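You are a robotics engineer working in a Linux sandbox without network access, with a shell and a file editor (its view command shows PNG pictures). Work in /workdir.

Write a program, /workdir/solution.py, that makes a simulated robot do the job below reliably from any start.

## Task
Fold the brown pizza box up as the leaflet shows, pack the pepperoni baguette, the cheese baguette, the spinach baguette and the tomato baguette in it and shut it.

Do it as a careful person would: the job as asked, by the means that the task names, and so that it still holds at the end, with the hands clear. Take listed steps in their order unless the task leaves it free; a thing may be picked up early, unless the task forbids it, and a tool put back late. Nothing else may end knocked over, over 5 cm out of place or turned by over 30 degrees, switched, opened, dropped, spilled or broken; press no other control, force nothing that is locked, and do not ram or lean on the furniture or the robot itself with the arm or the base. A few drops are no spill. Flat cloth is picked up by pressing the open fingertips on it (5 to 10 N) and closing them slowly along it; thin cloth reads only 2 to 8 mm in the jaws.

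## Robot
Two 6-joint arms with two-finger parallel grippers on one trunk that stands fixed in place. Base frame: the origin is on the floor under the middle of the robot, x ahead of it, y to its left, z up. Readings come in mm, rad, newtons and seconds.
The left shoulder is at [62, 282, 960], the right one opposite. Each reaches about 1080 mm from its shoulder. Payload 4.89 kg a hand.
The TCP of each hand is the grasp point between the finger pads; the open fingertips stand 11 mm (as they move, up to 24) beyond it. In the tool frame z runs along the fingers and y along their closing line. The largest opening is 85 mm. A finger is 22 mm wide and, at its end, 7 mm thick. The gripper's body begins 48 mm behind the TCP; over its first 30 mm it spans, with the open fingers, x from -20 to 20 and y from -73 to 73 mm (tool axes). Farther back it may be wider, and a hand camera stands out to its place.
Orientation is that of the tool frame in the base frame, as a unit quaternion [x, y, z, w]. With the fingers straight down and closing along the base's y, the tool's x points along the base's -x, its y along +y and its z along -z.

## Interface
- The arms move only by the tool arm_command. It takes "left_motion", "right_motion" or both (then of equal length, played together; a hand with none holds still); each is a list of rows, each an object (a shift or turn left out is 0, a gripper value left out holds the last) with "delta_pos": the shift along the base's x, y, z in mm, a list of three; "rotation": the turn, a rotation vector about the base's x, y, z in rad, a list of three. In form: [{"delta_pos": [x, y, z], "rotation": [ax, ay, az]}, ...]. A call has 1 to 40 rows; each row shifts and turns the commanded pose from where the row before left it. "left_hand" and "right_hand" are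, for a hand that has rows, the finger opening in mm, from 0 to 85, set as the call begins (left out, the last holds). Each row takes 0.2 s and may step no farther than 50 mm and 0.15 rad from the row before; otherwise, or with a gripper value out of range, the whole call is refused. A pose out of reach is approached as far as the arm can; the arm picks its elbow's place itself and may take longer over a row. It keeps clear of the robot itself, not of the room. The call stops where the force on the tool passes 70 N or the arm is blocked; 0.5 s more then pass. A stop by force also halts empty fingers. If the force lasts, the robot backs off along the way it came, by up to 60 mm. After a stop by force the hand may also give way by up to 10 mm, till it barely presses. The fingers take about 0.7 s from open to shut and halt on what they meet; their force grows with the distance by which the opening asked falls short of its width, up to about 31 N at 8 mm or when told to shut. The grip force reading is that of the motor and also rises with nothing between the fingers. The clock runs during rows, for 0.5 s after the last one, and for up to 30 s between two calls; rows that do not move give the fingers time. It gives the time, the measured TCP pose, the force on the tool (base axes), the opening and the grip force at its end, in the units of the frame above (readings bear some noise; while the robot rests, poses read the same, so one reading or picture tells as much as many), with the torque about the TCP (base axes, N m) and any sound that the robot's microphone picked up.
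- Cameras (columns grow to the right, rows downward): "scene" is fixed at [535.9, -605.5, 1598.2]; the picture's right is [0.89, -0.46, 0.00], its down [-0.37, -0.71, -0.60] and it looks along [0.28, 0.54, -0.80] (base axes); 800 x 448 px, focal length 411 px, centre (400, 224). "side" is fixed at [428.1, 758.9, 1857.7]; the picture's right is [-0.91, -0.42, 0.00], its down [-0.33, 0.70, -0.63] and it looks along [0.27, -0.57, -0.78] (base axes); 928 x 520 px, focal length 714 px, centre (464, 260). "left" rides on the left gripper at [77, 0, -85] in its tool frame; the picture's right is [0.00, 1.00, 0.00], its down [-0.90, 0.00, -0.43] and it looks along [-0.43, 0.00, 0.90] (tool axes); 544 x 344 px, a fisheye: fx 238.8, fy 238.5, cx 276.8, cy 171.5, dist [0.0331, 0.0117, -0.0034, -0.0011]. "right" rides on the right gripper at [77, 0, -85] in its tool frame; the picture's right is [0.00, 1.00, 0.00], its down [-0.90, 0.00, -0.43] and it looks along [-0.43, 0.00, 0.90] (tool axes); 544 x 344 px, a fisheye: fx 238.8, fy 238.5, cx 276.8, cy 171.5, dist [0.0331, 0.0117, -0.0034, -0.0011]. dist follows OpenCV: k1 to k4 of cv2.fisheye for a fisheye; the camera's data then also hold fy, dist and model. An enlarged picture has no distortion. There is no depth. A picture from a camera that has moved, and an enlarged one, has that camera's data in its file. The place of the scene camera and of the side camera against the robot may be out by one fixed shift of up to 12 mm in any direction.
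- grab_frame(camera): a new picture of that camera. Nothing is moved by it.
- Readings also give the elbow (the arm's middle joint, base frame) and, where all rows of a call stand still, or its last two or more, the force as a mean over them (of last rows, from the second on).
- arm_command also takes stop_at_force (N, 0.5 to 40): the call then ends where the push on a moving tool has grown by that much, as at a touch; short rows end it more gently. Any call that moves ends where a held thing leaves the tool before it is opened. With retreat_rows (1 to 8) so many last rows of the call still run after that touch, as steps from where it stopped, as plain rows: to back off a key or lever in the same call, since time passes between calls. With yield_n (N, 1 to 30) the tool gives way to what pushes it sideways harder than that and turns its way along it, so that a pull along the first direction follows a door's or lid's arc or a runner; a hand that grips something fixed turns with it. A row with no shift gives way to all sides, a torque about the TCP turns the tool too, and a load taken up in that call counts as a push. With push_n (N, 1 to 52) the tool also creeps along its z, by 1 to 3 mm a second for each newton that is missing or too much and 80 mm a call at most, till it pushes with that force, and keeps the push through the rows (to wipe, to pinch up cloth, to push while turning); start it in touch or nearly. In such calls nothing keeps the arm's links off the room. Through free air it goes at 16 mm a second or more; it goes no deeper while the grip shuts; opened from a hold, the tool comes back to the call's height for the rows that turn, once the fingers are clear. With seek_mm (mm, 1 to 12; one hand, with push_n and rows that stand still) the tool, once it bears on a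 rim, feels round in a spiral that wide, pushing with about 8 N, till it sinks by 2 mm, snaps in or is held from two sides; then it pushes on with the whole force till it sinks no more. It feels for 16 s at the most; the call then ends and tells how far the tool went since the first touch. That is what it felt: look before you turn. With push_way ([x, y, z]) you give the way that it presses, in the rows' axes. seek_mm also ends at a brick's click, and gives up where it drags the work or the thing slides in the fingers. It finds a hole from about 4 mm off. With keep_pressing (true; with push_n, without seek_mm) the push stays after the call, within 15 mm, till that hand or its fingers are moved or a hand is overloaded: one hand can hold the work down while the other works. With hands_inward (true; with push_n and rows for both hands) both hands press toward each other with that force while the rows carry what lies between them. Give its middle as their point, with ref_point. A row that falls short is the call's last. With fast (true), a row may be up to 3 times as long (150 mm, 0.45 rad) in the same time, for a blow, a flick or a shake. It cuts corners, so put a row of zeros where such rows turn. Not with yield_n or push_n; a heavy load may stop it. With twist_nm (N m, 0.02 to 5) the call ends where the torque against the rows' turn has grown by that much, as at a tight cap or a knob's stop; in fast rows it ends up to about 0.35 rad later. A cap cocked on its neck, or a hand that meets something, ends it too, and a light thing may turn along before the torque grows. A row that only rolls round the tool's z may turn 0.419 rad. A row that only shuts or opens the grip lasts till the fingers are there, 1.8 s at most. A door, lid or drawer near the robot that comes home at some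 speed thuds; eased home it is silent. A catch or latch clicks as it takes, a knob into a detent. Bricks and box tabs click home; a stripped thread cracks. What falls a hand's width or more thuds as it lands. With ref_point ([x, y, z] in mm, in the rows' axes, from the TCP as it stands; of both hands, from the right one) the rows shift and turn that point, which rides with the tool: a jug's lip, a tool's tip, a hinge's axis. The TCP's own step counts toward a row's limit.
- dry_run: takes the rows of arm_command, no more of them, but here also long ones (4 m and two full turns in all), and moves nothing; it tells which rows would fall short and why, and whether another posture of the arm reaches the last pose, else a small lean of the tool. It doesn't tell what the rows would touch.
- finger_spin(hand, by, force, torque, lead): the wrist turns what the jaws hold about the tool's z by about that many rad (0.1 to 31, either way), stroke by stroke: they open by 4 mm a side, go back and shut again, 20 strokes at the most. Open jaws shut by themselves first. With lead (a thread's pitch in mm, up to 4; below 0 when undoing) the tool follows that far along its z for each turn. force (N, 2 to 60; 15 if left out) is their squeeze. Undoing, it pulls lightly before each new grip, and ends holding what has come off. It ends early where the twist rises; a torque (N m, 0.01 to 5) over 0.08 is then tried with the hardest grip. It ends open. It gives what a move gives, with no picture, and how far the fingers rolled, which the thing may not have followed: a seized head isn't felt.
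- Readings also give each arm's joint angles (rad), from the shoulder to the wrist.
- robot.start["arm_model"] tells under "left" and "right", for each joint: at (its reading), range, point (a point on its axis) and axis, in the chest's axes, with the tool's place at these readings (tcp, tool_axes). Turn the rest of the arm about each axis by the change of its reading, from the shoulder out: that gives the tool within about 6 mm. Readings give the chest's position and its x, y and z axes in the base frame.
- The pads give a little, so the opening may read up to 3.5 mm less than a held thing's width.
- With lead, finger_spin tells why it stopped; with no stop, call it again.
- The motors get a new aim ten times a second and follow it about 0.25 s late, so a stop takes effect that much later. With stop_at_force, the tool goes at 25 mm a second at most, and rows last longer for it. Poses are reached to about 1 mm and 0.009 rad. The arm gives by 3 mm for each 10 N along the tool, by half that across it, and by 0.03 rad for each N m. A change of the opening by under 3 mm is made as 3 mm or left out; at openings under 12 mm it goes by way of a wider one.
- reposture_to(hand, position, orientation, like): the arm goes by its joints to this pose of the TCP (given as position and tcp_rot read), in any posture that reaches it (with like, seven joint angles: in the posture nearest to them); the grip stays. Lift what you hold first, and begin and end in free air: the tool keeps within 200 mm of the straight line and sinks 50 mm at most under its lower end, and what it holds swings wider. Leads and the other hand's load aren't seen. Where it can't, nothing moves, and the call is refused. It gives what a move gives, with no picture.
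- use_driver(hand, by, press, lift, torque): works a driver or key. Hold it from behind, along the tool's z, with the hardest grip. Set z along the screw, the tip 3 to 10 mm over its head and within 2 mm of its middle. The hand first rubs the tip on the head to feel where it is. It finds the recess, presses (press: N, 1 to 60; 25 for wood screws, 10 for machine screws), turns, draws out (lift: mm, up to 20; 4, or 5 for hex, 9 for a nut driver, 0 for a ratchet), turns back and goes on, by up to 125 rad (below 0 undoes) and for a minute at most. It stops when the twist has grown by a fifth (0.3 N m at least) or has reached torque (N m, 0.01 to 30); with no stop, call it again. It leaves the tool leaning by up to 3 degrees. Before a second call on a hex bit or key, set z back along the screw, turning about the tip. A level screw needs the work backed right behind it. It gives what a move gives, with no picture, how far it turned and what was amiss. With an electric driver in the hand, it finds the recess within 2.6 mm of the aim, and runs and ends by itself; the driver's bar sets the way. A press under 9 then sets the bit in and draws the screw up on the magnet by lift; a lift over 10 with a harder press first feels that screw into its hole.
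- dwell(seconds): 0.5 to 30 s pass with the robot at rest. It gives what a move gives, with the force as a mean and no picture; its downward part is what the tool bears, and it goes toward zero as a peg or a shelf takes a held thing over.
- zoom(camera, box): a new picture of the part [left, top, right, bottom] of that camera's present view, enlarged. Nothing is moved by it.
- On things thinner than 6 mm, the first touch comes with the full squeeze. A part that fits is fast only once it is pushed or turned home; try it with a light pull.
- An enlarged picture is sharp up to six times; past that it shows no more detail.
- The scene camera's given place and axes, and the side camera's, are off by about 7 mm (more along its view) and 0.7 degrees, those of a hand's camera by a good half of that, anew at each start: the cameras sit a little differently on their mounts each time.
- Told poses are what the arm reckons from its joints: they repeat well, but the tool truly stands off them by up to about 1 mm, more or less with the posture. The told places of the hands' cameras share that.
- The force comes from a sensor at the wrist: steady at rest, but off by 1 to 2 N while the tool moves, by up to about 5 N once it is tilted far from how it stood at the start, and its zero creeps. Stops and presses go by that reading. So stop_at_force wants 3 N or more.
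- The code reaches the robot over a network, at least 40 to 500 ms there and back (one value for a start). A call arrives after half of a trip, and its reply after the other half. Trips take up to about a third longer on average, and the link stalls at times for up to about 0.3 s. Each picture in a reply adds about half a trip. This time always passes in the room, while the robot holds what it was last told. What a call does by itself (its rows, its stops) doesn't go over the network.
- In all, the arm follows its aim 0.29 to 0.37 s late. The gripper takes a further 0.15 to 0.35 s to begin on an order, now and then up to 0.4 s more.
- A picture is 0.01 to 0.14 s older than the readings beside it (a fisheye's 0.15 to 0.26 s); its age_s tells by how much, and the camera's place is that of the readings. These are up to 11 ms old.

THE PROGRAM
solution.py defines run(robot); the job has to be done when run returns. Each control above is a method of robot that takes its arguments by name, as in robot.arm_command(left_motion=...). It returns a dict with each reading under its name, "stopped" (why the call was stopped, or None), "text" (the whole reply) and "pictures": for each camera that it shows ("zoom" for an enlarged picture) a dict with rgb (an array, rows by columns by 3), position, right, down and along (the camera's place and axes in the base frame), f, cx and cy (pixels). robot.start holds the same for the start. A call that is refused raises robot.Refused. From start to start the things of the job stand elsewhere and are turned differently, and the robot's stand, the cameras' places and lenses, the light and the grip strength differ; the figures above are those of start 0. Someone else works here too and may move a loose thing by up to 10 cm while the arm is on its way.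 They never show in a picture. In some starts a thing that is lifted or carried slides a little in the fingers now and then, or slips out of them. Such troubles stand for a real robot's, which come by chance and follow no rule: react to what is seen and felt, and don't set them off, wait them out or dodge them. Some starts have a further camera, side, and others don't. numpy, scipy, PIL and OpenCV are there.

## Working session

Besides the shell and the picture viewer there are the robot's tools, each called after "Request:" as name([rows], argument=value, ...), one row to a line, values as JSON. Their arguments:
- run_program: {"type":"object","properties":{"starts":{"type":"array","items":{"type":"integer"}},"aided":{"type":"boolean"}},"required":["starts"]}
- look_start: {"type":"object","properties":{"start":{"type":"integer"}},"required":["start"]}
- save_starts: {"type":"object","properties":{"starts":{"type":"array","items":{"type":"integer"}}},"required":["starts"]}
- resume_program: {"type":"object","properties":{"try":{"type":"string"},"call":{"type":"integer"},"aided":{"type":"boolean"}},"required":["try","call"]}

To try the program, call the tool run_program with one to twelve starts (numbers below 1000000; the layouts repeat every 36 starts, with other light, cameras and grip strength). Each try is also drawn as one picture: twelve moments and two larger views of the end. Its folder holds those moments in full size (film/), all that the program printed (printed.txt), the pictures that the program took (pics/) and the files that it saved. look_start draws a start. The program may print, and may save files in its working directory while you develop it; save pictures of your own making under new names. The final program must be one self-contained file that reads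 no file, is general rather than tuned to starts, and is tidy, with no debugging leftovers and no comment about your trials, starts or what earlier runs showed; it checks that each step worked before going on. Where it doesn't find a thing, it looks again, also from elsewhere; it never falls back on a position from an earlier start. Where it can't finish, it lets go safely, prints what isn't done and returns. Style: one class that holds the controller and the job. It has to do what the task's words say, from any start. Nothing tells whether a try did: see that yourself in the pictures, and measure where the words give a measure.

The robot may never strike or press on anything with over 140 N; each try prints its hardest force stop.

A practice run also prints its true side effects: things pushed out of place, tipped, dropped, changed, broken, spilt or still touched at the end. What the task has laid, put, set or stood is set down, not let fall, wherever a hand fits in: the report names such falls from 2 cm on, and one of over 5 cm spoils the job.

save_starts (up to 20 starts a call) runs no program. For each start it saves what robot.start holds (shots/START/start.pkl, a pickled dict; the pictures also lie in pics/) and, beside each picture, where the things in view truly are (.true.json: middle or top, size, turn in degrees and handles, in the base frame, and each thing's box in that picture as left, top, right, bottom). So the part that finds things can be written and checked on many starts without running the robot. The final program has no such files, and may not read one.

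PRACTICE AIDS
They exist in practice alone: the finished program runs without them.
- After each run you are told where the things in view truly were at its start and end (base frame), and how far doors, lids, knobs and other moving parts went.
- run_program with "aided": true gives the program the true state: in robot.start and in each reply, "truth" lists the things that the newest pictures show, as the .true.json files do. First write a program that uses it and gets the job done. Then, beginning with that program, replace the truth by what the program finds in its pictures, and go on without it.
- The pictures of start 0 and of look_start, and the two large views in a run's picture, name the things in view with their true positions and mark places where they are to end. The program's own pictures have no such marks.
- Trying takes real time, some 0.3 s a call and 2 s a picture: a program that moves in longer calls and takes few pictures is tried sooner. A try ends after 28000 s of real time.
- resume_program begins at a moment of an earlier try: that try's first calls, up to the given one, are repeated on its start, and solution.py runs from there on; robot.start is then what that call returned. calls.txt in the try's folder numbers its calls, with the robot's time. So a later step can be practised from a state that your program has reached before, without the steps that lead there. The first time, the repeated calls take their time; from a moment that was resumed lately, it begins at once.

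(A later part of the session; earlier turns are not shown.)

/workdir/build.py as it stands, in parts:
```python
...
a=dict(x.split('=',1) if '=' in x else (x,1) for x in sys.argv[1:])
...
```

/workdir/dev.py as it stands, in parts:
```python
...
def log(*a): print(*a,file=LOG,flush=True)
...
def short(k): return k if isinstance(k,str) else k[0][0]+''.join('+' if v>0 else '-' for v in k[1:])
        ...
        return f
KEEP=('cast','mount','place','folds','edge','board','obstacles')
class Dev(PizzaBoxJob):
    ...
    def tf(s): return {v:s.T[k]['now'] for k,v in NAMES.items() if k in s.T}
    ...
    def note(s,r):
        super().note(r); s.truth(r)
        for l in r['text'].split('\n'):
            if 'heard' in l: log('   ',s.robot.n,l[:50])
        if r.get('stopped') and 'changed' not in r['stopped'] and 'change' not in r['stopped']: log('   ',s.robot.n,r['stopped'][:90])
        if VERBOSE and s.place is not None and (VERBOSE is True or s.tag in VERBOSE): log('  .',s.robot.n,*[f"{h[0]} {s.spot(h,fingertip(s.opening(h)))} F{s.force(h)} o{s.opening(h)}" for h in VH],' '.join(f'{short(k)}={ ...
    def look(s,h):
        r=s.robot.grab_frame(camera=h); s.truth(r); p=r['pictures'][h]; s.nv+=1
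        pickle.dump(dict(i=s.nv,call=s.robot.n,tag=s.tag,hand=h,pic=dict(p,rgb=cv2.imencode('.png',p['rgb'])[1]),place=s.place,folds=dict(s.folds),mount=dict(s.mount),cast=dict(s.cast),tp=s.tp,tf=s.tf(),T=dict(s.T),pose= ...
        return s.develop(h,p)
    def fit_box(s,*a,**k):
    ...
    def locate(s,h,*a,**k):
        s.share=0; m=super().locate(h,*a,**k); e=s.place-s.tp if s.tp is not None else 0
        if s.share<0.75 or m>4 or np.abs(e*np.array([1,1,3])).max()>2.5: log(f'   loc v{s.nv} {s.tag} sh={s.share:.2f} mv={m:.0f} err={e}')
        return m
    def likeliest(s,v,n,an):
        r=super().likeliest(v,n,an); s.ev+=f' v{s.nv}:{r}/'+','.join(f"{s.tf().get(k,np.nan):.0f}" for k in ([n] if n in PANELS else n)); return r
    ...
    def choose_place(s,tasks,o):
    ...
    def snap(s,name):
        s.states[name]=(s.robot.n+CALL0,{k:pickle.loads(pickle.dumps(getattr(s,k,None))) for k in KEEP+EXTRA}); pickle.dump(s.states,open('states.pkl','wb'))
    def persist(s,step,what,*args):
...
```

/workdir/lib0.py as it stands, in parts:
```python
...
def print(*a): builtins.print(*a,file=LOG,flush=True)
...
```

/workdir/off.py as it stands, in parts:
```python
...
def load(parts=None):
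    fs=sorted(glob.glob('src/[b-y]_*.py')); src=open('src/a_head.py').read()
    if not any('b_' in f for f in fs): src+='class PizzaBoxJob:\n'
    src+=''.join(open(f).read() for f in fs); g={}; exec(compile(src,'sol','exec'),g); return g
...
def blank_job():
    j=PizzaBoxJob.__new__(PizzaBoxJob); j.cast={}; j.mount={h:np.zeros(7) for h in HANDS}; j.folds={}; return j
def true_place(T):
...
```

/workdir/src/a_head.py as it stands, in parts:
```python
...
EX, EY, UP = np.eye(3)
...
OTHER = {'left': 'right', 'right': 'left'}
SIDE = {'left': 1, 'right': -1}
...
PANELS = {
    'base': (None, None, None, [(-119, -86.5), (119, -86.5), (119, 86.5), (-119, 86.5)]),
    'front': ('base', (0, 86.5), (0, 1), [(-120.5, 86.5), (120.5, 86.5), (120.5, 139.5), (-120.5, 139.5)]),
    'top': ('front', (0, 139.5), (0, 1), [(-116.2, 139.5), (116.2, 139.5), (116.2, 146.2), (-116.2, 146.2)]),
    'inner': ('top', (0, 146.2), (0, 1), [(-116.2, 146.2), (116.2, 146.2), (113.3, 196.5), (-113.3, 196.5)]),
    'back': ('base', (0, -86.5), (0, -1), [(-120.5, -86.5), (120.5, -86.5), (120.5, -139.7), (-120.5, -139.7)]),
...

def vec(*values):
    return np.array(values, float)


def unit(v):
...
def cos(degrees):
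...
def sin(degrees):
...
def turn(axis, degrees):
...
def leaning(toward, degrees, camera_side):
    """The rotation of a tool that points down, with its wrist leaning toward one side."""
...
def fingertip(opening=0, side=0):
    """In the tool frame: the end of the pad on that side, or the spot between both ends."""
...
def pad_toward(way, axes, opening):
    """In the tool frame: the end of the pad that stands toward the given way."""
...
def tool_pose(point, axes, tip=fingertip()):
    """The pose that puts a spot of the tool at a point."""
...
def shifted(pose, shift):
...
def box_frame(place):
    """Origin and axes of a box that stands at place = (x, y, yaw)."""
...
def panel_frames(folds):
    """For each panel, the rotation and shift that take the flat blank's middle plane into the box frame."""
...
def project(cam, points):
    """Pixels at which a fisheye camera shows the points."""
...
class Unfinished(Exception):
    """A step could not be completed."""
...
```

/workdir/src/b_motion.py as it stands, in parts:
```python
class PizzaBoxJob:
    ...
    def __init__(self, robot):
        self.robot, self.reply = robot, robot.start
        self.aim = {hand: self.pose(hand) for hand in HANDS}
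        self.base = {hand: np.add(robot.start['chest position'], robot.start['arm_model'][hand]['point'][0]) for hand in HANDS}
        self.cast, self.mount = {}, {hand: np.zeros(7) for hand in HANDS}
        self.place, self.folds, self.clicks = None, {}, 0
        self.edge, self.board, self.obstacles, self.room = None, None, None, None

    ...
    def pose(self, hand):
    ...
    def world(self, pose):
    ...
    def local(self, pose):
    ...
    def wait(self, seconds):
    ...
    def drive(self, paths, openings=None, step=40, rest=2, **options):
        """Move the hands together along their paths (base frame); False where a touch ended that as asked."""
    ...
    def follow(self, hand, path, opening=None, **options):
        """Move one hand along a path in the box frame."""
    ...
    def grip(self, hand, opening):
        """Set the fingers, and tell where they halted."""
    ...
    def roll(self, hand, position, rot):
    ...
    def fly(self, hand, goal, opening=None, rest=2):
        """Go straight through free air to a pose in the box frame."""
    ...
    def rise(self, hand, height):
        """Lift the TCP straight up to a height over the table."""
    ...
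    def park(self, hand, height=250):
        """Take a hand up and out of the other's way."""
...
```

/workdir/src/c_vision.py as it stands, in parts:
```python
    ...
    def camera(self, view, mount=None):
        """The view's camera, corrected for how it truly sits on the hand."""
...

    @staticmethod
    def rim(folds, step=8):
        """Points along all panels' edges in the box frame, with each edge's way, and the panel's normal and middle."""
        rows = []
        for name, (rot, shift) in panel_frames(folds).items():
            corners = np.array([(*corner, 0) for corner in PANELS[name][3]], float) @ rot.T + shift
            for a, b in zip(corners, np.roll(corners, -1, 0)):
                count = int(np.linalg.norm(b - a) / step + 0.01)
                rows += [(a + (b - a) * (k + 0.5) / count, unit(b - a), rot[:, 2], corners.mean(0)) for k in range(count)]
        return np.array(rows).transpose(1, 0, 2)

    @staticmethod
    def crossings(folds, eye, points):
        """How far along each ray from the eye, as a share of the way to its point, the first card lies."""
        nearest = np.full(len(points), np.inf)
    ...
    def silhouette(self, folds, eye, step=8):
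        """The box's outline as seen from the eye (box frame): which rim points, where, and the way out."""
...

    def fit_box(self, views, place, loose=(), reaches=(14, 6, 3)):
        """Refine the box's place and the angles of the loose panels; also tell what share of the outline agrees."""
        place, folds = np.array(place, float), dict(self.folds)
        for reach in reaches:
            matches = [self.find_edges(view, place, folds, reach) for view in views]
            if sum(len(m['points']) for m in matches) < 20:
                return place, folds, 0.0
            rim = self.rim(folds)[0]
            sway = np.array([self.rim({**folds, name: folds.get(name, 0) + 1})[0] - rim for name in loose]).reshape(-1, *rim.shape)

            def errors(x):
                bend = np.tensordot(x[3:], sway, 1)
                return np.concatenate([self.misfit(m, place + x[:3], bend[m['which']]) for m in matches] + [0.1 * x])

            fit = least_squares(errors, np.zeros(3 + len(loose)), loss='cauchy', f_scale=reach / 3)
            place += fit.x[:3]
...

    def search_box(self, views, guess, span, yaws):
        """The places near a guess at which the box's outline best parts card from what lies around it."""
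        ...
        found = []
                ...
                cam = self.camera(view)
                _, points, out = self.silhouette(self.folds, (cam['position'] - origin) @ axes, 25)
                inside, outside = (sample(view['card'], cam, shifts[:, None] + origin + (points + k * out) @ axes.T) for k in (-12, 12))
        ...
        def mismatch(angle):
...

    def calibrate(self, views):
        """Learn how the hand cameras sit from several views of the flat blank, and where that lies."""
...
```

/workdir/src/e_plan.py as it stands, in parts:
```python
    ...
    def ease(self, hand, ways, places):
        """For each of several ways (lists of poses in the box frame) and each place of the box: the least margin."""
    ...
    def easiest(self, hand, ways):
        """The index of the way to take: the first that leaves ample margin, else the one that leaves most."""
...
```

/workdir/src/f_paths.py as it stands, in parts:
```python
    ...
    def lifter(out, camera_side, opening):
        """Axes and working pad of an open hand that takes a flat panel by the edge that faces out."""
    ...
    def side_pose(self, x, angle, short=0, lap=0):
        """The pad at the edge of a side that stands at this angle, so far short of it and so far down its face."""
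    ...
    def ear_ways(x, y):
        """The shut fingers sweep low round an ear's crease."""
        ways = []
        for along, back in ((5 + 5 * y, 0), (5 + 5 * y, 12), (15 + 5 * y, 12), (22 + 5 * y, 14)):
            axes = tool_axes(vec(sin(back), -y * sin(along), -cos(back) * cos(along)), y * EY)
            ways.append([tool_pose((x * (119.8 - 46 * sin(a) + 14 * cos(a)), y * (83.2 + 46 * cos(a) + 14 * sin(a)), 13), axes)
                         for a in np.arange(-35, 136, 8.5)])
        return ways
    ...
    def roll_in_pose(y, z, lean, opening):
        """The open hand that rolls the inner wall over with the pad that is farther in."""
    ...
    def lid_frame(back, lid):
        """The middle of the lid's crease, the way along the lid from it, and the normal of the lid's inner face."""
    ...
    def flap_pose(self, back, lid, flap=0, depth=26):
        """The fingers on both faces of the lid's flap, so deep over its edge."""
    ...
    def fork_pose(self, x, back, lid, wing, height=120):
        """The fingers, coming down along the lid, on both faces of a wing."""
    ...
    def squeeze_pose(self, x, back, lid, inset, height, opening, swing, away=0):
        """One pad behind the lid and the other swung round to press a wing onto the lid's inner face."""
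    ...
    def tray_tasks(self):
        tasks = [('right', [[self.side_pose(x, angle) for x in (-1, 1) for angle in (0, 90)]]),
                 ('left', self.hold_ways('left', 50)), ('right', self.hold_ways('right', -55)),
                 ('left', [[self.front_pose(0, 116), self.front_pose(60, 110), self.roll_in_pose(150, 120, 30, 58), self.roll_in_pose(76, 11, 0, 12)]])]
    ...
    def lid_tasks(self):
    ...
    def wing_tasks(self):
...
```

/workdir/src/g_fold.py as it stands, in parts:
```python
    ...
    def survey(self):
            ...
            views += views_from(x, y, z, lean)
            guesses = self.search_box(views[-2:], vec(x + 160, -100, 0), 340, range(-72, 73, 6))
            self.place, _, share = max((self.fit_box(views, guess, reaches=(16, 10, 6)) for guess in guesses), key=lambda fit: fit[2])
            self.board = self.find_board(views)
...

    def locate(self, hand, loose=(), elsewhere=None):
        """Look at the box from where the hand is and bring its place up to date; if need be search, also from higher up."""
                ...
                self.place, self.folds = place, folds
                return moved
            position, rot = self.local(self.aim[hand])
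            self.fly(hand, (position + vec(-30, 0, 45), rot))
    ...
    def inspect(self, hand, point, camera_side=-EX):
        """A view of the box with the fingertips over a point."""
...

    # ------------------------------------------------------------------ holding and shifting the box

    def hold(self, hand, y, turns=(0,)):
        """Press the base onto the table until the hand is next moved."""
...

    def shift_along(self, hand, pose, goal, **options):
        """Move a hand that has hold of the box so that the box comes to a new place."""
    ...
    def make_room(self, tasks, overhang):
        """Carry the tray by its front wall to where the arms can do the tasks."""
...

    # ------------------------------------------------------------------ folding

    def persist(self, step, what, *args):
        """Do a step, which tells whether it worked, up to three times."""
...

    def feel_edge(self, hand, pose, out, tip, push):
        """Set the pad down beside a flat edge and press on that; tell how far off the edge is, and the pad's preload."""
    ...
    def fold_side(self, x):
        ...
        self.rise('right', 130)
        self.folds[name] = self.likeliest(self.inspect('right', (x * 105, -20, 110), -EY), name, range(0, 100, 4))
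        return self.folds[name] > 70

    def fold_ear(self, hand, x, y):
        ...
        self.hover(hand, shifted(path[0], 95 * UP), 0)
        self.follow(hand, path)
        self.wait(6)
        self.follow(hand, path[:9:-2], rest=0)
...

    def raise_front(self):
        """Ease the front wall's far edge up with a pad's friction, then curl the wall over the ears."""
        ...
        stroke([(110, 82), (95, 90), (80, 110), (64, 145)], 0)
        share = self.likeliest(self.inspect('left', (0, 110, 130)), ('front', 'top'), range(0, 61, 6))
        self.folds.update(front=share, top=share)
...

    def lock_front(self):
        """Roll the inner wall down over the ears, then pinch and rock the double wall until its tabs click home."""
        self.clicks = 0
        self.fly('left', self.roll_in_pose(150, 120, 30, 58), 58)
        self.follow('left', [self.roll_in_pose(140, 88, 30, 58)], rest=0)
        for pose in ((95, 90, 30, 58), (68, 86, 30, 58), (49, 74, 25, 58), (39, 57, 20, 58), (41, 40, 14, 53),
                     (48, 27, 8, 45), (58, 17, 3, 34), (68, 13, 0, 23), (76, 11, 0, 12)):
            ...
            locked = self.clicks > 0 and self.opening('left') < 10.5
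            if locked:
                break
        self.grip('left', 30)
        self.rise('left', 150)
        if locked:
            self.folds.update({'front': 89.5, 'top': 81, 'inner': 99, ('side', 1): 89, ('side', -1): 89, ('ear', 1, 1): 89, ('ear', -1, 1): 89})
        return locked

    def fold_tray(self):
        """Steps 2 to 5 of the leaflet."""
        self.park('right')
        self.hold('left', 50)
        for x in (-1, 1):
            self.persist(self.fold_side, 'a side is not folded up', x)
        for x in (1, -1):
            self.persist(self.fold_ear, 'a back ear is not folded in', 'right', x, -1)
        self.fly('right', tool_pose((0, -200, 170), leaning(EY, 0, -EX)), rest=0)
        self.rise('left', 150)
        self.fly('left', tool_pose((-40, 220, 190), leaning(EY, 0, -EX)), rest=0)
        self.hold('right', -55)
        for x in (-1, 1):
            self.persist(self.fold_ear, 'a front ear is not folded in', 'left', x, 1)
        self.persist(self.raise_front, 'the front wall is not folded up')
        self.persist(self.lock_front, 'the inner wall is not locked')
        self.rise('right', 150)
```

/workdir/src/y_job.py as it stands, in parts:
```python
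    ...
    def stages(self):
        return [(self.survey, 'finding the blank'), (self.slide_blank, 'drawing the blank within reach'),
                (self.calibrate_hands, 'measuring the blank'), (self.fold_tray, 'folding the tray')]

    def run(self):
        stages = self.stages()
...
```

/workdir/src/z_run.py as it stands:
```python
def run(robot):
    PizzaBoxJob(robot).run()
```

View /workdir/v/a.png

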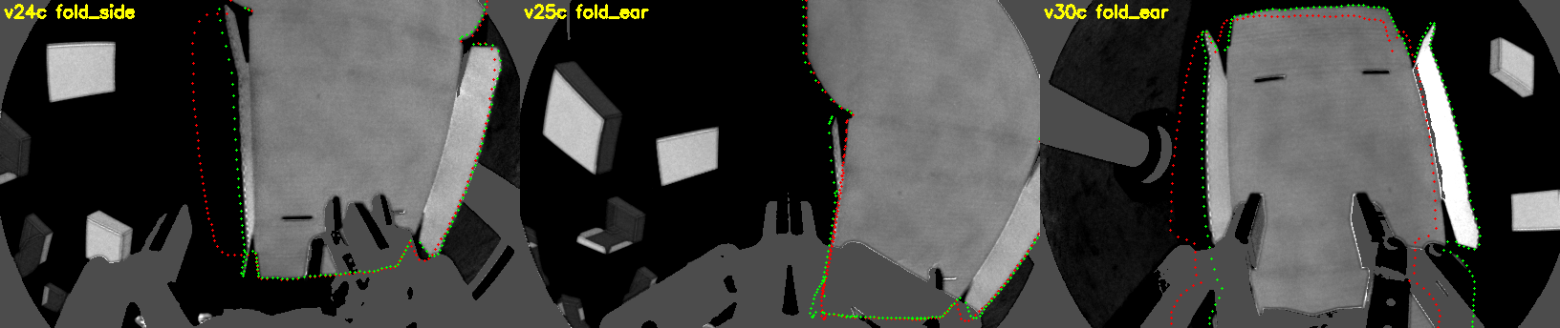

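```bash
cd /workdir && python - <<'E'
import re
def sub(f,a,b,n=1):
    s=open(f).read(); assert a in s,(f,a[:50]); open(f,'w').write(s.replace(a,b) if n==0 else s.replace(a,b,n))
def cut(f,a,b,new):
    s=open(f).read(); i=s.index(a); k=s.index(b,i) if b else len(s); open(f,'w').write(s[:i]+new+s[k:])
f='src/c_vision.py'
sub(f,'''    def fit_box(self, views, place, loose=(), reaches=(14, 6, 3)):
        """Refine the box's place and the angles of the loose panels; also tell what share of the outline agrees."""
        place, folds = np.array(place, float), dict(self.folds)
''','''    def fit_box(self, views, place, folds, reaches=(14, 6, 3)):
        """Refine the box's place and the angles of its loose panels; also tell what share of the outline agrees."""
        place, folds = np.array(place, float), dict(folds)
        loose = [name for name in folds if name not in self.fixed]
''')
sub(f,"def search_box(self, views, guess, span, yaws):","def search_box(self, views, guess, folds, span, yaws):")
sub(f,"self.silhouette(self.folds, (cam['position'] - origin) @ axes, 25)","self.silhouette(folds, (cam['position'] - origin) @ axes, 25)")
cut(f,"    def likeliest(","    def calibrate(",'''    def mismatch(self, view, place, folds):
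        """The number of pixels in which a view and the box's silhouette disagree."""
        cam, (origin, axes) = self.camera(view), box_frame(place)
        drawn = np.zeros(view['card'].shape, np.uint8)
        for name, (rot, shift) in panel_frames(folds).items():
            corners = np.array([(*corner, 0) for corner in PANELS[name][3]], float) @ rot.T + shift
            outline = np.linspace(corners, np.roll(corners, -1, 0), 10, axis=1).reshape(-1, 3)
            cv2.fillPoly(drawn, [np.rint(project(cam, origin + outline @ axes.T)).astype(np.int32)], 1)
        return np.nansum(np.abs(drawn - np.clip(view['card'] / 0.3 - 0.5, 0, 1)))

''')
sub('src/b_motion.py',"self.place, self.folds, self.clicks = None, {}, 0","self.place, self.folds, self.fixed = None, {}, set()\n        self.clicks, self.packed = 0, []")
sub('off.py',"j.folds={};","j.folds={}; j.fixed=set(); j.base={'left':vec(60,420,960),'right':vec(60,-420,960)};")
f='src/f_paths.py'
cut(f,"    @staticmethod\n    def hold_ways","    @staticmethod\n    def lifter",'''    @staticmethod
    def hold_ways(hand, y, turns=(0, 20)):
        """Both fingertips on the base, the hand leaning away from the other one."""
        aways = [(angle, turn(UP, SIDE[hand] * angle) @ EY * SIDE[hand]) for angle in turns]
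        return [[tool_pose((0.8 * angle, y, height), leaning(away, 35, -away), fingertip(50)) for height in (110, 20, -3)]
                for angle, away in aways]

    @staticmethod
    def carry_ways(hand):
        """The right hand's fingers astride the near side, or the left hand's astride the front wall."""
        x, y, along = (0, 83, -EX) if hand == 'left' else (-120, -10, -EY)
        return [[tool_pose((x, y, height), leaning(along, lean, along)) for height in (130, 22 + lean / 5)] for lean in (0, 12, 24)]

''')
sub(f,"14 * sin(a)), 13), axes)\n                         for a in np.arange(-35, 136, 8.5)])","14 * sin(a)), 16), axes)\n                         for a in np.arange(-35, 136, 8.5)])")
sub(f,"('left', self.hold_ways('left', 50)), ('right', self.hold_ways('right', -55)),","('left', self.hold_ways('left', 50)), ('right', self.hold_ways('right', -55)),")
sub(f,"self.roll_in_pose(150, 120, 30, 58)","self.roll_in_pose(178, 62, 20, 58)")
sub(f,"[[self.side_pose(x, angle) for x in (-1, 1) for angle in (0, 90)]]","[[self.side_pose(1, angle) for angle in (0, 90)]]")
f='src/g_fold.py'
sub(f,"guesses = self.search_box(views[-2:], vec(x + 160, -100, 0), 340, range(-72, 73, 6))","guesses = self.search_box(views[-2:], vec(x + 160, -100, 0), {}, 340, range(-72, 73, 6))")
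sub(f,"self.fit_box(views, guess, reaches=(16, 10, 6))","self.fit_box(views, guess, {}, (16, 10, 6))")
cut(f,"    def locate(","    # ------------------------------------------------------------------ holding",'''    def locate(self, hand, guesses=({},), held=None):
        """Bring the box's place and folds up to date, trying each guess at new folds; tell how far it had moved."""
        for _ in range(3):
            view = self.look(hand)
            if held is not None:
                view['card'][held(view)] = np.nan
            shapes = [{**self.folds, **guess} for guess in guesses]
            fits = [self.fit_box([view], self.place, folds) for folds in shapes]
            if max(fit[2] for fit in fits) < 0.65:
                fits += [self.fit_box([view], place, folds) for folds in shapes
                         for place in self.search_box([view], self.place, folds, 130, range(-30, 31, 6))]
            fits = [fit for fit in fits if fit[2] > 0.4]
            if fits:
                before = self.place
                self.place, self.folds, _ = min(fits, key=lambda fit: self.mismatch(view, *fit[:2]))
                return np.linalg.norm((self.place - before) * (1, 1, 3))
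            position, rot = self.aim[hand]
            self.drive({hand: [(position + 30 * unit(self.base[hand] - position) + 45 * UP, rot)]}, rest=3)
        raise Unfinished('the box was lost from sight')

    def hover(self, hand, pose, opening=None, held=None):
        """Bring the hand to a pose over the box, and keep to that pose if the box proves to lie elsewhere."""
        for _ in range(4):
            self.fly(hand, pose, opening, rest=3)
            if self.locate(hand, held=held) < 12:
                return

    def overlook(self, hand, point, camera_side=-EX, opening=None):
        """Hold the hand over a point, leaning toward its shoulder as far as its reach asks."""
        foot = vec(point[0], point[1], 0)
        home = (self.local((self.base[hand], np.eye(3)))[0] - foot) * (1, 1, 0)
        ways = [[tool_pose(foot - point[2] * axes[:, 2] / cos(lean), axes)]
                for lean in (0, 7, 14, 21, 28, 35) for axes in [leaning(home, lean, camera_side)]]
        self.fly(hand, ways[self.easiest(hand, ways)][0], opening, rest=3)

    def calibrate_hands(self):
        """Let each hand view the flat blank with its camera turned three ways."""
        views = []
        for hand, y in (('right', -130), ('left', 20)):
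            self.park(OTHER[hand])
            for angle, height in ((-80, 220), (0, 150), (80, 220)):
                self.overlook(hand, (-20, y, height), turn(UP, angle) @ -EX, 85)
                views.append(self.look(hand))
                if self.fit_box(views[-1:], self.place, {}, (16, 10, 6))[2] < 0.25:
                    self.locate(hand)
                    views = views[-1:]
        self.calibrate(views)

''')
sub(f,"def hold(self, hand, y, turns=(0,)):","def hold(self, hand, y, turns=(0, 20)):")
cut(f,"    def shift_along(","    # ------------------------------------------------------------------ folding",'''    def make_room(self, hand, tasks, overhang):
        """If need be, carry the box by a wall to where the arms can do the tasks; tell whether it was carried."""
        ways = self.carry_ways(hand)
        for tries in range(3):
            goal = self.choose_place(tasks + [(hand, ways)], overhang)
            if (goal == self.place).all():
                return tries > 0
            self.park(OTHER[hand])
            self.rise(hand, 150)
            above, astride = ways[self.ease(hand, ways, np.array([self.place, goal])).min(1).argmax()]
            self.hover(hand, above, 40)
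            self.follow(hand, [astride], rest=0)
            if self.grip(hand, 0) < 14:
                start, path = self.place, []
                for share in np.linspace(0, 1, int(np.linalg.norm((goal - start) * (1, 1, 3)) / 12) + 2):
                    self.place = start + share * (goal - start)
                    path.append(self.world(shifted(astride, UP / 2)))
                self.drive({hand: path})
            self.grip(hand, 40)
            self.follow(hand, [above], rest=0)
            self.overlook(hand, (-30, 0, 190))
            self.locate(hand)
        return True

''')
sub(f,'''        self.folds[name] = self.likeliest(self.inspect('right', (x * 105, -20, 110), -EY), name, range(0, 100, 4))
''','''        self.overlook('right', (x * 60, -20, 130), -EY)
        self.locate('right', [{name: angle, ('ear', x, 1): -angle / 7, ('ear', x, -1): -angle / 7} for angle in (0, 45, 86)])
''')
cut(f,"        self.follow(hand, path)\n","    def raise_front(",'''        self.follow(hand, path[:1])
        if self.follow(hand, path, stop_at_force=10):
            self.wait(6)
            self.follow(hand, path[:9:-2], rest=0)
        self.rise(hand, 135)
        self.overlook(hand, (x * 40, y * 70, 120), y * EY)
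        self.locate(hand, [{name: angle} for angle in (-10, 20, 80)])
        return self.folds[name] > 55

''')
cut(f,"        share = self.likeliest(","    def lock_front(",'''        self.overlook('left', (0, 110, 140))
        self.locate('left', [{'front': angle, 'top': angle} for angle in (0, 15, 42)])
        return self.folds['front'] + self.folds['top'] > 50

''')
sub(f,'''        self.fly('left', self.roll_in_pose(150, 120, 30, 58), 58)
        self.follow('left', [self.roll_in_pose(140, 88, 30, 58)], rest=0)
''','''        self.fly('left', self.roll_in_pose(178, 125, 20, 58), 58)
        self.follow('left', [self.roll_in_pose(178, 62, 20, 58)])
        self.follow('left', [self.roll_in_pose(*pose, 58) for pose in ((158, 70, 25), (140, 80, 30), (118, 87, 30))], step=8, rest=0)
''')
cut(f,"        if locked:\n            self.folds.update",None,'''        if locked:
            self.folds.update(LOCKED)
            self.fixed = set(LOCKED)
        return locked

    def fold_sides(self):
        """Step 2 of the leaflet.  The first side gives a grip by which to bring the rest within reach."""
        self.park('right')
        self.hold('left', 50, (0, 20, 40))
        self.persist(self.fold_side, 'a side is not folded up', -1)
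        if self.make_room('right', self.tray_tasks(), 25):
            self.fly('right', tool_pose((-60, -180, 190), leaning(EY, 0, -EY)), rest=0)
            self.hold('left', 50)
        self.persist(self.fold_side, 'a side is not folded up', 1)

    def fold_ears(self):
        """Step 3 of the leaflet."""
        for x in (1, -1):
            self.persist(self.fold_ear, 'a back ear is not folded in', 'right', x, -1)
        self.fly('right', tool_pose((-20, -200, 170), leaning(EY, 0, -EX)), rest=0)
        self.rise('left', 150)
        self.overlook('left', (-40, 220, 190))
        self.hold('right', -55)
        for x in (-1, 1):
            self.persist(self.fold_ear, 'a front ear is not folded in', 'left', x, 1)

    def fold_front(self):
        """Steps 4 and 5 of the leaflet."""
        self.persist(self.raise_front, 'the front wall is not folded up')
        self.persist(self.lock_front, 'the inner wall is not locked')
        self.rise('right', 150)

    def check_lid(self, guesses):
        """Look down on the raised lid and tell how its panels stand."""
        self.rise('right', 300)
        self.overlook('right', (0, -130, 290), -EX, 85)
        self.locate('right', guesses)

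    def raise_lid(self):
        """Ease the lid's far end up, pinch it and pull it over so that the back wall is creased."""
        axes, tip = self.lifter(-EY, -EX, 85)

        def end(lid, short=0):
            crease, along, _ = self.lid_frame(0.55 * lid, lid)
            return crease + (205.9 - short) * along

        self.hover('right', tool_pose((0, -352, 130), axes, tip), 85)
        if self.folds.get('back', 0) + self.folds.get('lid', 0) < 3:
            shift, preload = self.feel_edge('right', tool_pose(end(0) - 1.5 * UP, axes, tip), -EY, tip, 9)
            self.follow('right', [tool_pose(end(lid, preload) - 1.5 * UP + shift, axes, tip) for lid in np.linspace(0, 21, 14)], rest=6)
            self.follow('right', [tool_pose((0, -365, 120), axes, tip)])
        tip = pad_toward(-EY, axes, 60)
        self.follow('right', [tool_pose((0, y, z), leaning(-EY, 35, -EX), tip) for y, z in ((-352, 60), (-352, 6))], 60)
        self.follow('right', [tool_pose((0, -333, 6), leaning(-EY, 35, -EX), tip)])
        self.follow('right', [tool_pose(end(lid) + 24 * axes[:, 2], axes, tip)
                              for lid in np.linspace(6, 18, 6) for axes in [leaning(-EY, 35 + 0.8 * lid, -EX)]])
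        self.follow('right', [self.flap_pose(13, 22, 3)], 0, rest=6)
        self.follow('right', [self.flap_pose(back, 22) for back in np.linspace(16, 91, 19)])
        self.wait(6)
        self.follow('right', [self.flap_pose(*angles) for angles in np.linspace((88, 22), (55, 12), 7)])
        self.grip('right', 70)
        self.follow('right', [self.flap_pose(55, 12, 0, -30)], rest=0)
        self.check_lid([{'back': back, 'lid': lid} for back, lid in ((0, 0), (2, 8), (20, 10), (40, 10))])
        return self.folds['back'] > 28

    def fold_wing(self, x):
        """Roll a wing in between the fingers, then squeeze it onto the lid so that it stays square."""
        name, back = ('wing', x), self.folds['back'] - 2
        start = min(self.folds.get(name, 0), 64)

        def fork(poses, opening=None, rest=2):
            self.follow('right', [self.fork_pose(x, *pose) for pose in poses], opening, rest=rest)

        def squeeze(poses, rest=2):
            self.follow('right', [self.squeeze_pose(x, pose[0], 11, *pose[1:]) for pose in poses], poses[-1][3], rest=rest)

        self.fly('right', shifted(self.fork_pose(x, back, 11, start, 230), 70 * UP), 60, rest=0)
        if start < 40:
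            fork([(back, 11, start, 230), (back, 11, start)])
            fork([(45, 12, start), (50, 12, start)], 0, 4)
            fork([(50, 12, wing) for wing in np.linspace(start + 8, 115, 16)])
            self.wait(3)
            fork([(50, 12, wing) for wing in np.linspace(108, 64, 6)] + [(back + 4, 12, 64)], rest=0)
            self.grip('right', 30)
            fork([(back + 4, 12, 64, 230)], rest=0)
        self.fly('right', self.squeeze_pose(x, back - 12, 11, 15, 140, 64, 30, 100), 64, rest=0)
        squeeze([(back - 12, 15, 140, 64, 30)])
        squeeze([(angle, 15, 140, 64, 30) for angle in np.linspace(back - 2, 58, 3)])
        squeeze([(58, 13, 138, 54, 35), (58, 12, 136, 44, 40)])
        squeeze([(58, inset, 135, 44, swing) for inset, swing in np.linspace((15, 43), (30, 52), 4)])
        squeeze([(58, inset, height, 33, swing) for inset, height, swing in np.linspace((30, 134, 58), (50, 128, 90), 7)])
        squeeze([(58, 50, 128, 23, 90)], 4)
        self.wait(7)
        squeeze([(58, 50, 128, 64, 90)])
        squeeze([(48, 40, 128, 64, 90), (back, 30, 128, 64, 90), (back, 30, 128, 64, 90, 110)], 0)
        self.check_lid([{name: angle} for angle in (0, 55, 90)])
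        return self.folds[name] > 75

    def fold_flap(self):
        """Pinch the flap and roll it in."""
        back, start = self.folds['back'], self.folds.get('flap', 0)
        self.fly('right', shifted(self.flap_pose(back, 11, start, -40), 50 * UP), 60, rest=0)
        self.follow('right', [self.flap_pose(back, 11, start, -40), self.flap_pose(back, 11, start)])
        self.grip('right', 0)
        self.follow('right', [self.flap_pose(back, 11, flap) for flap in np.linspace(start + 8, 96, 13)])
        self.wait(5)
        self.follow('right', [self.flap_pose(back, 11, flap) for flap in np.linspace(90, 55, 6)])
        self.grip('right', 40)
        self.follow('right', [self.flap_pose(back, 11, 55, -40)], rest=0)
        self.check_lid([{'flap': angle} for angle in (0, 25, 55)])
        return self.folds['flap'] > 38

    def fold_back(self):
        """Step 6 of the leaflet."""
        self.make_room('left', self.lid_tasks(), 25)
        self.park('right')
        self.rise('left', 150)
        self.hold('left', 10, (0, 25, 50))
        self.persist(self.raise_lid, 'the back wall is not folded up')

    def fold_lid(self):
        """Step 7 of the leaflet."""
        if self.make_room('left', self.wing_tasks(), 15):
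            self.hold('left', -5, (0, 25, 50))
        self.check_lid([{}])
        for x in (-1, 1):
            self.persist(self.fold_wing, 'a wing of the lid is not folded in', x)
        self.persist(self.fold_flap, 'the flap of the lid is not folded in')

''')
sub('src/a_head.py',"\n\ndef vec(","""LOCKED = {'front': 89.5, 'top': 81, 'inner': 99, ('side', 1): 89, ('side', -1): 89, ('ear', 1, 1): 89, ('ear', -1, 1): 89}


def vec(""")
cut('src/y_job.py',"        return [(self.survey","    def run(",'''        return [(self.survey, 'finding the blank'), (self.calibrate_hands, 'measuring the blank'),
                (self.fold_sides, 'the sides'), (self.fold_ears, 'the ears'), (self.fold_front, 'the front wall'),
                (self.fold_back, 'the back wall'), (self.fold_lid, "the lid's wings and flap")]

''')
f='dev.py'
cut(f,"    def likeliest(","    def feel_edge","")
sub(f,"""        return m
""","""        if a and len(a[0])>1: s.ev+=f' v{s.nv}:'+','.join(f"{s.folds.get(k,0):.0f}/{s.tf().get(k,np.nan):.0f}" for k in list(a[0][0])[:2 if s.tag!='fold_side' else 1])
        return m
""")
sub(f,"KEEP=('cast',","KEEP=('fixed','cast',")
sub(f,"if r.get('stopped') and 'changed' not in r['stopped'] and 'change' not in r['stopped']: log","if r.get('stopped') and 'held thing' in r['stopped']: s.ev+=' H'\n        elif r.get('stopped') and 'change' not in r['stopped']: log")
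sub(f,"if s.share<0.75 or m>4 or np.abs(e*np.array([1,1,3])).max()>2.5","if s.share<0.65 or m>8 or np.abs(e*np.array([1,1,3])).max()>3.5")
E
python build.py
```

```text
1136 lines
```

Request:
run_program(starts=[27,34], aided=true)

```text
start 27: the program ran to its end; ended at 260 s after 106 calls; force stops 0; side effects: none; picture: runs/051_start27/film.png
truly, at the start (base frame, mm): brown pizza box middle [818.0, -234.0, 741.0], turned -167.0 degrees; pepperoni baguette middle [643.0, 242.0, 757.0], turned -178.0 degrees; brown pizza box inside top [818.0, -236.0, 743.0], turned -167.0 degrees; cheese baguette middle [643.0, 162.0, 757.0], turned 177.0 degrees; spinach baguette middle [643.0, 82.0, 757.0], turned -179.0 degrees; tomato baguette middle [642.0, 2.0, 757.0], turned 179.0 degrees; baguette board middle [643.0, 122.0, 744.0], turned 180.0 degrees; brown pizza box right back ear middle [701.0, -376.0, 741.0], turned to 0.0 degrees (shut 90.0, open 0.0); brown pizza box right side middle [676.0, -266.0, 741.0], turned to 0.0 degrees (shut 90.0, open 0.0); brown pizza box right lid wing middle [736.0, -483.0, 741.0], turned to 0.0 degrees (shut 90.0, open 0.0); brown pizza box back wall middle [843.0, -345.0, 741.0], turned to -0.0 degrees (shut 90.0, open 0.0); brown pizza box right front ear middle [651.0, -157.0, 741.0], turned to -0.0 degrees (shut 90.0, open 0.0); brown pizza box lid middle [867.0, -450.0, 741.0], turned to -0.0 degrees (shut 90.0, open 0.0); brown pizza box front wall middle [793.0, -124.0, 741.0], turned to -0.0 degrees (shut 90.0, open 0.0); brown pizza box wall top middle [787.0, -95.0, 741.0], turned to -0.0 degrees (shut 90.0, open 0.0); brown pizza box inner wall middle [780.0, -66.0, 741.0], turned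 to -0.0 degrees (shut 90.0, open 0.0)
truly, at the end (base frame, mm): brown pizza box middle [758.0, -275.0, 742.0], turned -142.0 degrees; pepperoni baguette middle [643.0, 242.0, 757.0], turned -178.0 degrees; brown pizza box inside top [759.0, -276.0, 743.0], turned -142.0 degrees; cheese baguette middle [643.0, 162.0, 757.0], turned 177.0 degrees; spinach baguette middle [643.0, 82.0, 757.0], turned -179.0 degrees; tomato baguette middle [642.0, 2.0, 757.0], turned 179.0 degrees; brown pizza box left back ear middle [922.0, -290.0, 768.0], turned to 0.9 degrees (shut 90.0, open 0.0); brown pizza box front wall middle [688.0, -186.0, 742.0], turned to 0.9 degrees (shut 90.0, open 0.0); brown pizza box back wall middle [827.0, -365.0, 742.0], turned to -0.0 degrees (shut 90.0, open 0.0); brown pizza box left side middle [853.0, -201.0, 768.0], turned to 85.8 degrees (shut 90.0, open 0.0); brown pizza box wall top middle [670.0, -162.0, 742.0], turned to 0.0 degrees (shut 90.0, open 0.0); brown pizza box right side middle [662.0, -349.0, 768.0], turned to 86.4 degrees (shut 90.0, open 0.0); brown pizza box right front ear middle [589.0, -264.0, 768.0], turned to -12.3 degrees (shut 90.0, open 0.0); brown pizza box left front ear middle [789.0, -109.0, 768.0], turned to -10.1 degrees (shut 90.0, open 0.0); brown pizza box inner wall middle [652.0, -139.0, 743.0], turned to -0.0 degrees (shut 90.0, open 0.0); brown pizza box right back ear middle [726.0, -441.0, 768.0], turned to -12.3 degrees (shut 90.0, open 0.0)
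truly, parts that move: brown pizza box right back ear turns from 90 (shut) to 0 (open) degrees: 0 at the start, -27.4 to 0 on the way, -12.3 at the end; brown pizza box right side turns from 90 (shut) to 0 (open) degrees: 0 at the start, 0 to 146.1 on the way, 86.4 at the end; brown pizza box right lid wing turns from 90 (shut) to 0 (open) degrees: 0 at the start, 0 to 0 on the way, -0 at the end; brown pizza box back wall turns from 90 (shut) to 0 (open) degrees: -0 at the start, -2.7 to 0.1 on the way, -0 at the end; brown pizza box right front ear turns from 90 (shut) to 0 (open) degrees: -0 at the start, -27.5 to -0 on the way, -12.3 at the end; brown pizza box lid turns from 90 (shut) to 0 (open) degrees: -0 at the start, -0 to -0 on the way, -0 at the end; brown pizza box front wall turns from 90 (shut) to 0 (open) degrees: -0 at the start, -0 to 1 on the way, 0.9 at the end; brown pizza box wall top turns from 90 (shut) to 0 (open) degrees: -0 at the start, -0 to -0 on the way, 0 at the end
Stopped: a back ear is not folded in. Not done: the ears, the front wall, the back wall, the lid's wings and flap.

start 34: the program ran to its end; ended at 590 s after 267 calls; force stops 0; side effects: none; picture: runs/051_start34/film.png
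truly, at the start (base frame, mm): brown pizza box middle [806.0, -251.0, 741.0], turned 179.0 degrees; pepperoni baguette middle [1076.0, 172.0, 757.0], turned 113.0 degrees; brown pizza box inside top [806.0, -253.0, 743.0], turned 179.0 degrees; cheese baguette middle [1002.0, 143.0, 757.0], turned 108.0 degrees; spinach baguette middle [927.0, 115.0, 757.0], turned 112.0 degrees; tomato baguette middle [852.0, 87.0, 757.0], turned 110.0 degrees; brown pizza box right side middle [661.0, -249.0, 741.0], turned to 0.0 degrees (shut 90.0, open 0.0); brown pizza box right front ear middle [663.0, -136.0, 741.0], turned to -0.0 degrees (shut 90.0, open 0.0); brown pizza box right back ear middle [659.0, -361.0, 741.0], turned to 0.0 degrees (shut 90.0, open 0.0); brown pizza box front wall middle [808.0, -138.0, 741.0], turned to -0.0 degrees (shut 90.0, open 0.0); brown pizza box wall top middle [809.0, -108.0, 741.0], turned to -0.0 degrees (shut 90.0, open 0.0); brown pizza box right lid wing middle [667.0, -474.0, 741.0], turned to 0.0 degrees (shut 90.0, open 0.0)
truly, at the end (base frame, mm): brown pizza box middle [714.0, -235.0, 741.0], turned -176.0 degrees; pepperoni baguette middle [1076.0, 172.0, 757.0], turned 113.0 degrees; brown pizza box inside top [714.0, -236.0, 743.0], turned -176.0 degrees; cheese baguette middle [1002.0, 143.0, 757.0], turned 108.0 degrees; spinach baguette middle [927.0, 115.0, 757.0], turned 112.0 degrees; tomato baguette middle [852.0, 87.0, 757.0], turned 110.0 degrees; brown pizza box inner wall middle [707.0, -128.0, 806.0], turned to 64.0 degrees (shut 90.0, open 0.0); brown pizza box wall top middle [706.0, -112.0, 784.0], turned to 20.5 degrees (shut 90.0, open 0.0); brown pizza box front wall middle [707.0, -131.0,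 761.0], turned to 48.2 degrees (shut 90.0, open 0.0); brown pizza box right front ear middle [617.0, -155.0, 770.0], turned to 84.0 degrees (shut 90.0, open 0.0); brown pizza box right back ear middle [627.0, -333.0, 770.0], turned to 70.9 degrees (shut 90.0, open 0.0); brown pizza box left front ear middle [800.0, -142.0, 770.0], turned to 82.9 degrees (shut 90.0, open 0.0); brown pizza box back wall middle [721.0, -348.0, 743.0], turned to 3.0 degrees (shut 90.0, open 0.0); brown pizza box left back ear middle [812.0, -317.0, 770.0], turned to 78.6 degrees (shut 90.0, open 0.0); brown pizza box right side middle [593.0, -243.0, 768.0], turned to 86.5 degrees (shut 90.0, open 0.0); brown pizza box left side middle [835.0, -227.0, 768.0], turned to 85.3 degrees (shut 90.0, open 0.0)
truly, parts that move: brown pizza box right side turns from 90 (shut) to 0 (open) degrees: 0 at the start, 0 to 146.5 on the way, 86.5 at the end; brown pizza box right front ear turns from 90 (shut) to 0 (open) degrees: -0 at the start, -27.9 to 136.1 on the way, 84 at the end; brown pizza box right back ear turns from 90 (shut) to 0 (open) degrees: 0 at the start, -27.9 to 136.2 on the way, 70.9 at the end; brown pizza box front wall turns from 90 (shut) to 0 (open) degrees: -0 at the start, -0 to 93.5 on the way, 48.2 at the end; brown pizza box wall top turns from 90 (shut) to 0 (open) degrees: -0 at the start, -0 to 61.2 on the way, 20.5 at the end; brown pizza box right lid wing turns from 90 (shut) to 0 (open) degrees: 0 at the start, 0 to 0 on the way, 0 at the end; brown pizza box inner wall turns from 90 (shut) to 0 (open) degrees: -0 at the start, -1.2 to 120.5 on the way, 64 at the end; brown pizza box back wall turns from 90 (shut) to 0 (open) degrees: -0 at the start, -0.1 to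 3 on the way, 3 at the end
Stopped: the inner wall is not locked. Not done: the front wall, the back wall, the lid's wings and flap.
```

```bash
cd /workdir && cat > lg.sh <<'E'
n=$(ls runs | tail -1 | cut -c1-3); for r in runs/${1:-$n}*; do echo "== $r"; sed 's/  */ /g; s/\[ /[/g; s/\. / /g; s/\.\]/]/g' $r/log.txt | cut -c1-${W:-170}; done
E
sh lg.sh
```

```text
== runs/051_start27
0 survey done t=16 [816 -240.2 12.2] err [-2.1 -5.8 -0.6] 
12 calibrate_hands done t=56 [817.8 -234.5 12.4] err [-0.2 -0.1 -0.4] 
 33 fold_side-1 ok edge[3.5 0 -0.1] pre=4.1 v17:88/86 
 plan [820.1 -233.9 13.1]->[760.1 -273.9 38.1] v=111 [34, 34, 35, 35, 35, 22, 35, 20, 35] 0.7s
 plan [756.8 -274.6 38.2]->[756.8 -274.6 38.2] v=108 [34, 34, 35, 35, 35, 22, 35, 22, 35] 0.4s
 67 fold_side1 ok edge[-0.1 0 0.1] pre=5.3 v22:87/86 
27 fold_sides done t=202 [757.7 -274.7 38.1] err [-0.9 0.3 -0.2] s-=86 s+=86 e-+=-12 e++=-10 e--=-12 e+-=-10
 loc v24 fold_ear sh=0.59 mv=4 err=[-0.5 -0.8 -0.3]
 82 fold_earri1-1 FAIL v24:1/1 s-=86 s+=86 e-+=-12 e++=-10 e--=-12 e+-=1 front=1
 loc v25 fold_ear sh=0.89 mv=5 err=[0.9 3.6 -1.1]
 89 fold_earri1-1 FAIL v26:1/1 s-=86 s+=86 e-+=-12 e++=-10 e--=-12 e+-=1 front=1
 96 fold_earri1-1 FAIL v28:1/1 s-=86 s+=86 e-+=-12 e++=-10 e--=-12 e+-=1 front=1
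end 106 s-=86 s+=86 e-+=-12 e++=-10 e--=-12 e+-=1 front=1
== runs/051_start34
0 survey done t=13 [811.3 -250.2 -0.7] err [5.1 1.1 0.3] 
12 calibrate_hands done t=49 [806.3 -251.4 -1.5] err [0.1 -0.2 -0.6] 
 33 fold_side-1 ok edge[3.5 0 0.5] pre=3.8 v17:87/87 
 plan [808.4 -252 -1.1]->[708.4 -232 3.9] v=125 [34, 35, 35, 35, 35, 35, 35, 35, 35] 0.9s
 plan [705 -234 3.4]->[705 -234 3.4] v=122 [34, 35, 35, 35, 35, 35, 35, 35, 35] 0.5s
 67 fold_side1 ok edge[0.9 0 0.6] pre=3.9 v22:88/86 
27 fold_sides done t=182 [706.6 -232.9 3 ] err [-0.8 1.5 -0.6] s-=87 s+=86 e-+=-13 e++=-12 e--=-13 e+-=-12
 81 fold_earri1-1 ok v24:80/79 
 90 fold_earri-1-1 ok v26:80/80 
 loc v27 fold_ear sh=1.00 mv=4 err=[0.4 3.8 -1 ]
 108 fold_earle-11 ok v29:80/80 
 117 fold_earle11 ok v31:80/77 
81 fold_ears done t=308 [707.1 -235.2 3 ] err [-1.9 0 -0.9] s-=84 s+=85 e-+=80 e++=77 e--=80 e+-=79
 126 raise_front ok edge[0 -1.9 1 ] pre=5.5 v33:51/52,38/33 
 141 lock_front FAIL H s-=87 s+=87 e-+=85 e++=85 e--=80 e+-=79 front=53 top=34 inner=72
 182 lock_front FAIL H s-=87 s+=87 e-+=85 e++=85 e--=80 e+-=79 front=53 top=34 inner=72
 223 lock_front FAIL H s-=86 s+=85 e-+=84 e++=83 e--=71 e+-=79 front=48 top=20 inner=64 back=3
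end 267 s-=86 s+=85 e-+=84 e++=83 e--=71 e+-=79 front=48 top=20 inner=64 back=3
```

```bash
cd /workdir && cat > ed.py <<'E'
def sub(f,a,b,n=1):
    f=f if '.' in f else __import__('glob').glob(f'/workdir/src/{f}_*.py')[0]
    s=open(f).read(); assert a in s,(f,a[:60]); open(f,'w').write(s.replace(a,b) if n==0 else s.replace(a,b,n))
def cut(f,a,b,new):
    f=f if '.' in f else __import__('glob').glob(f'/workdir/src/{f}_*.py')[0]
    s=open(f).read(); i=s.index(a); k=s.index(b,i) if b else len(s); open(f,'w').write(s[:i]+new+s[k:])
E
python - <<'E'
from ed import *
sub('f','''        """The shut fingers sweep low round an ear's crease."""
        ways = []
        for along, back in ((5 + 5 * y, 0), (5 + 5 * y, 12), (15 + 5 * y, 12), (22 + 5 * y, 14)):
''','''        """The shut fingers sweep low round an ear's crease.  They never lean toward it: pushed at its top, it jams."""
        ways, back = [], 3 - 3 * x
        for along in (8, 16, 24, 30):
''')
sub('dev.py',"if short(k) in VA))","if short(k) in VA),s.edgept())")
sub('dev.py',"    def look(s,h):","""    def edgept(s):
        if 'inner' not in VA: return ''
        t=s.tf(); al=np.cumsum([t[k] for k in ('front','top','inner')]); L=vec(53,6.7,50.3); return vec(86.5+L@cos(al),1.5+L@sin(al))
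    def look(s,h):""")
E
cat > c1.py <<'E'
j.tag='x'
oldf=j.follow
def fl(*a,**k):
    r=oldf(*a,**k); j.look('left'); return r
j.follow=fl
j.fly('left', j.roll_in_pose(178, 125, 20, 58), 58)
j.follow('left', [j.roll_in_pose(178, 62, 20, 58)])
j.follow('left', [j.roll_in_pose(*pose, 58) for pose in ((158, 70, 25), (140, 80, 30), (118, 87, 30))], step=8, rest=0)
for pose in ((95, 90, 30, 58), (68, 86, 30, 58), (49, 74, 25, 58), (39, 57, 20, 58), (41, 40, 14, 53),(48, 27, 8, 45), (58, 17, 3, 34), (68, 13, 0, 23), (76, 11, 0, 12)):
    j.follow('left', [j.roll_in_pose(*pose)], pose[3], step=6)
j.grip('left',0); j.wait(4); j.look('left')
for y,z in ((80,24),(80,21),(80,18),(83,17),(83,15)):
    j.follow('left', [tool_pose((0, y, z), leaning(EY, 0, -EX), vec(0, 0, 14))])
j.wait(1)
E
sed -i 's/^j.follow=fl/j.follow=fl/' c1.py; python build.py from=051_start34:lock_front custom=c1.py v=x vh=left va=front,top,inner; python - <<'E'
import pickle
print({k:v[0] for k,v in pickle.load(open('/workdir/runs/051_start34/states.pkl','rb')).items()})
E
```

```text
resume runs/051_start34 223
1139 lines
{'survey': 0, 'end': 126, 'calibrate_hands': 12, 'fold_sides': 27, 'fold_side-1': 33, 'fold_side1': 67, 'fold_ears': 81, 'fold_earri1-1': 81, 'fold_earri-1-1': 90, 'fold_earle-11': 108, 'fold_earle11': 117, 'fold_front': 126, 'raise_front': 126, 'lock_front': 223}
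```

```bash
cd /workdir && python - <<'E'
from ed import *
sub('dev.py',"        s.states[name]=(","        if name in s.states and name!='end': name+=\"'\"\n        s.states[name]=(")
E
python build.py from=051_start34:lock_front custom=c1.py v=x vh=left va=front,top,inner
```

```text
resume runs/051_start34 223
1140 lines
```

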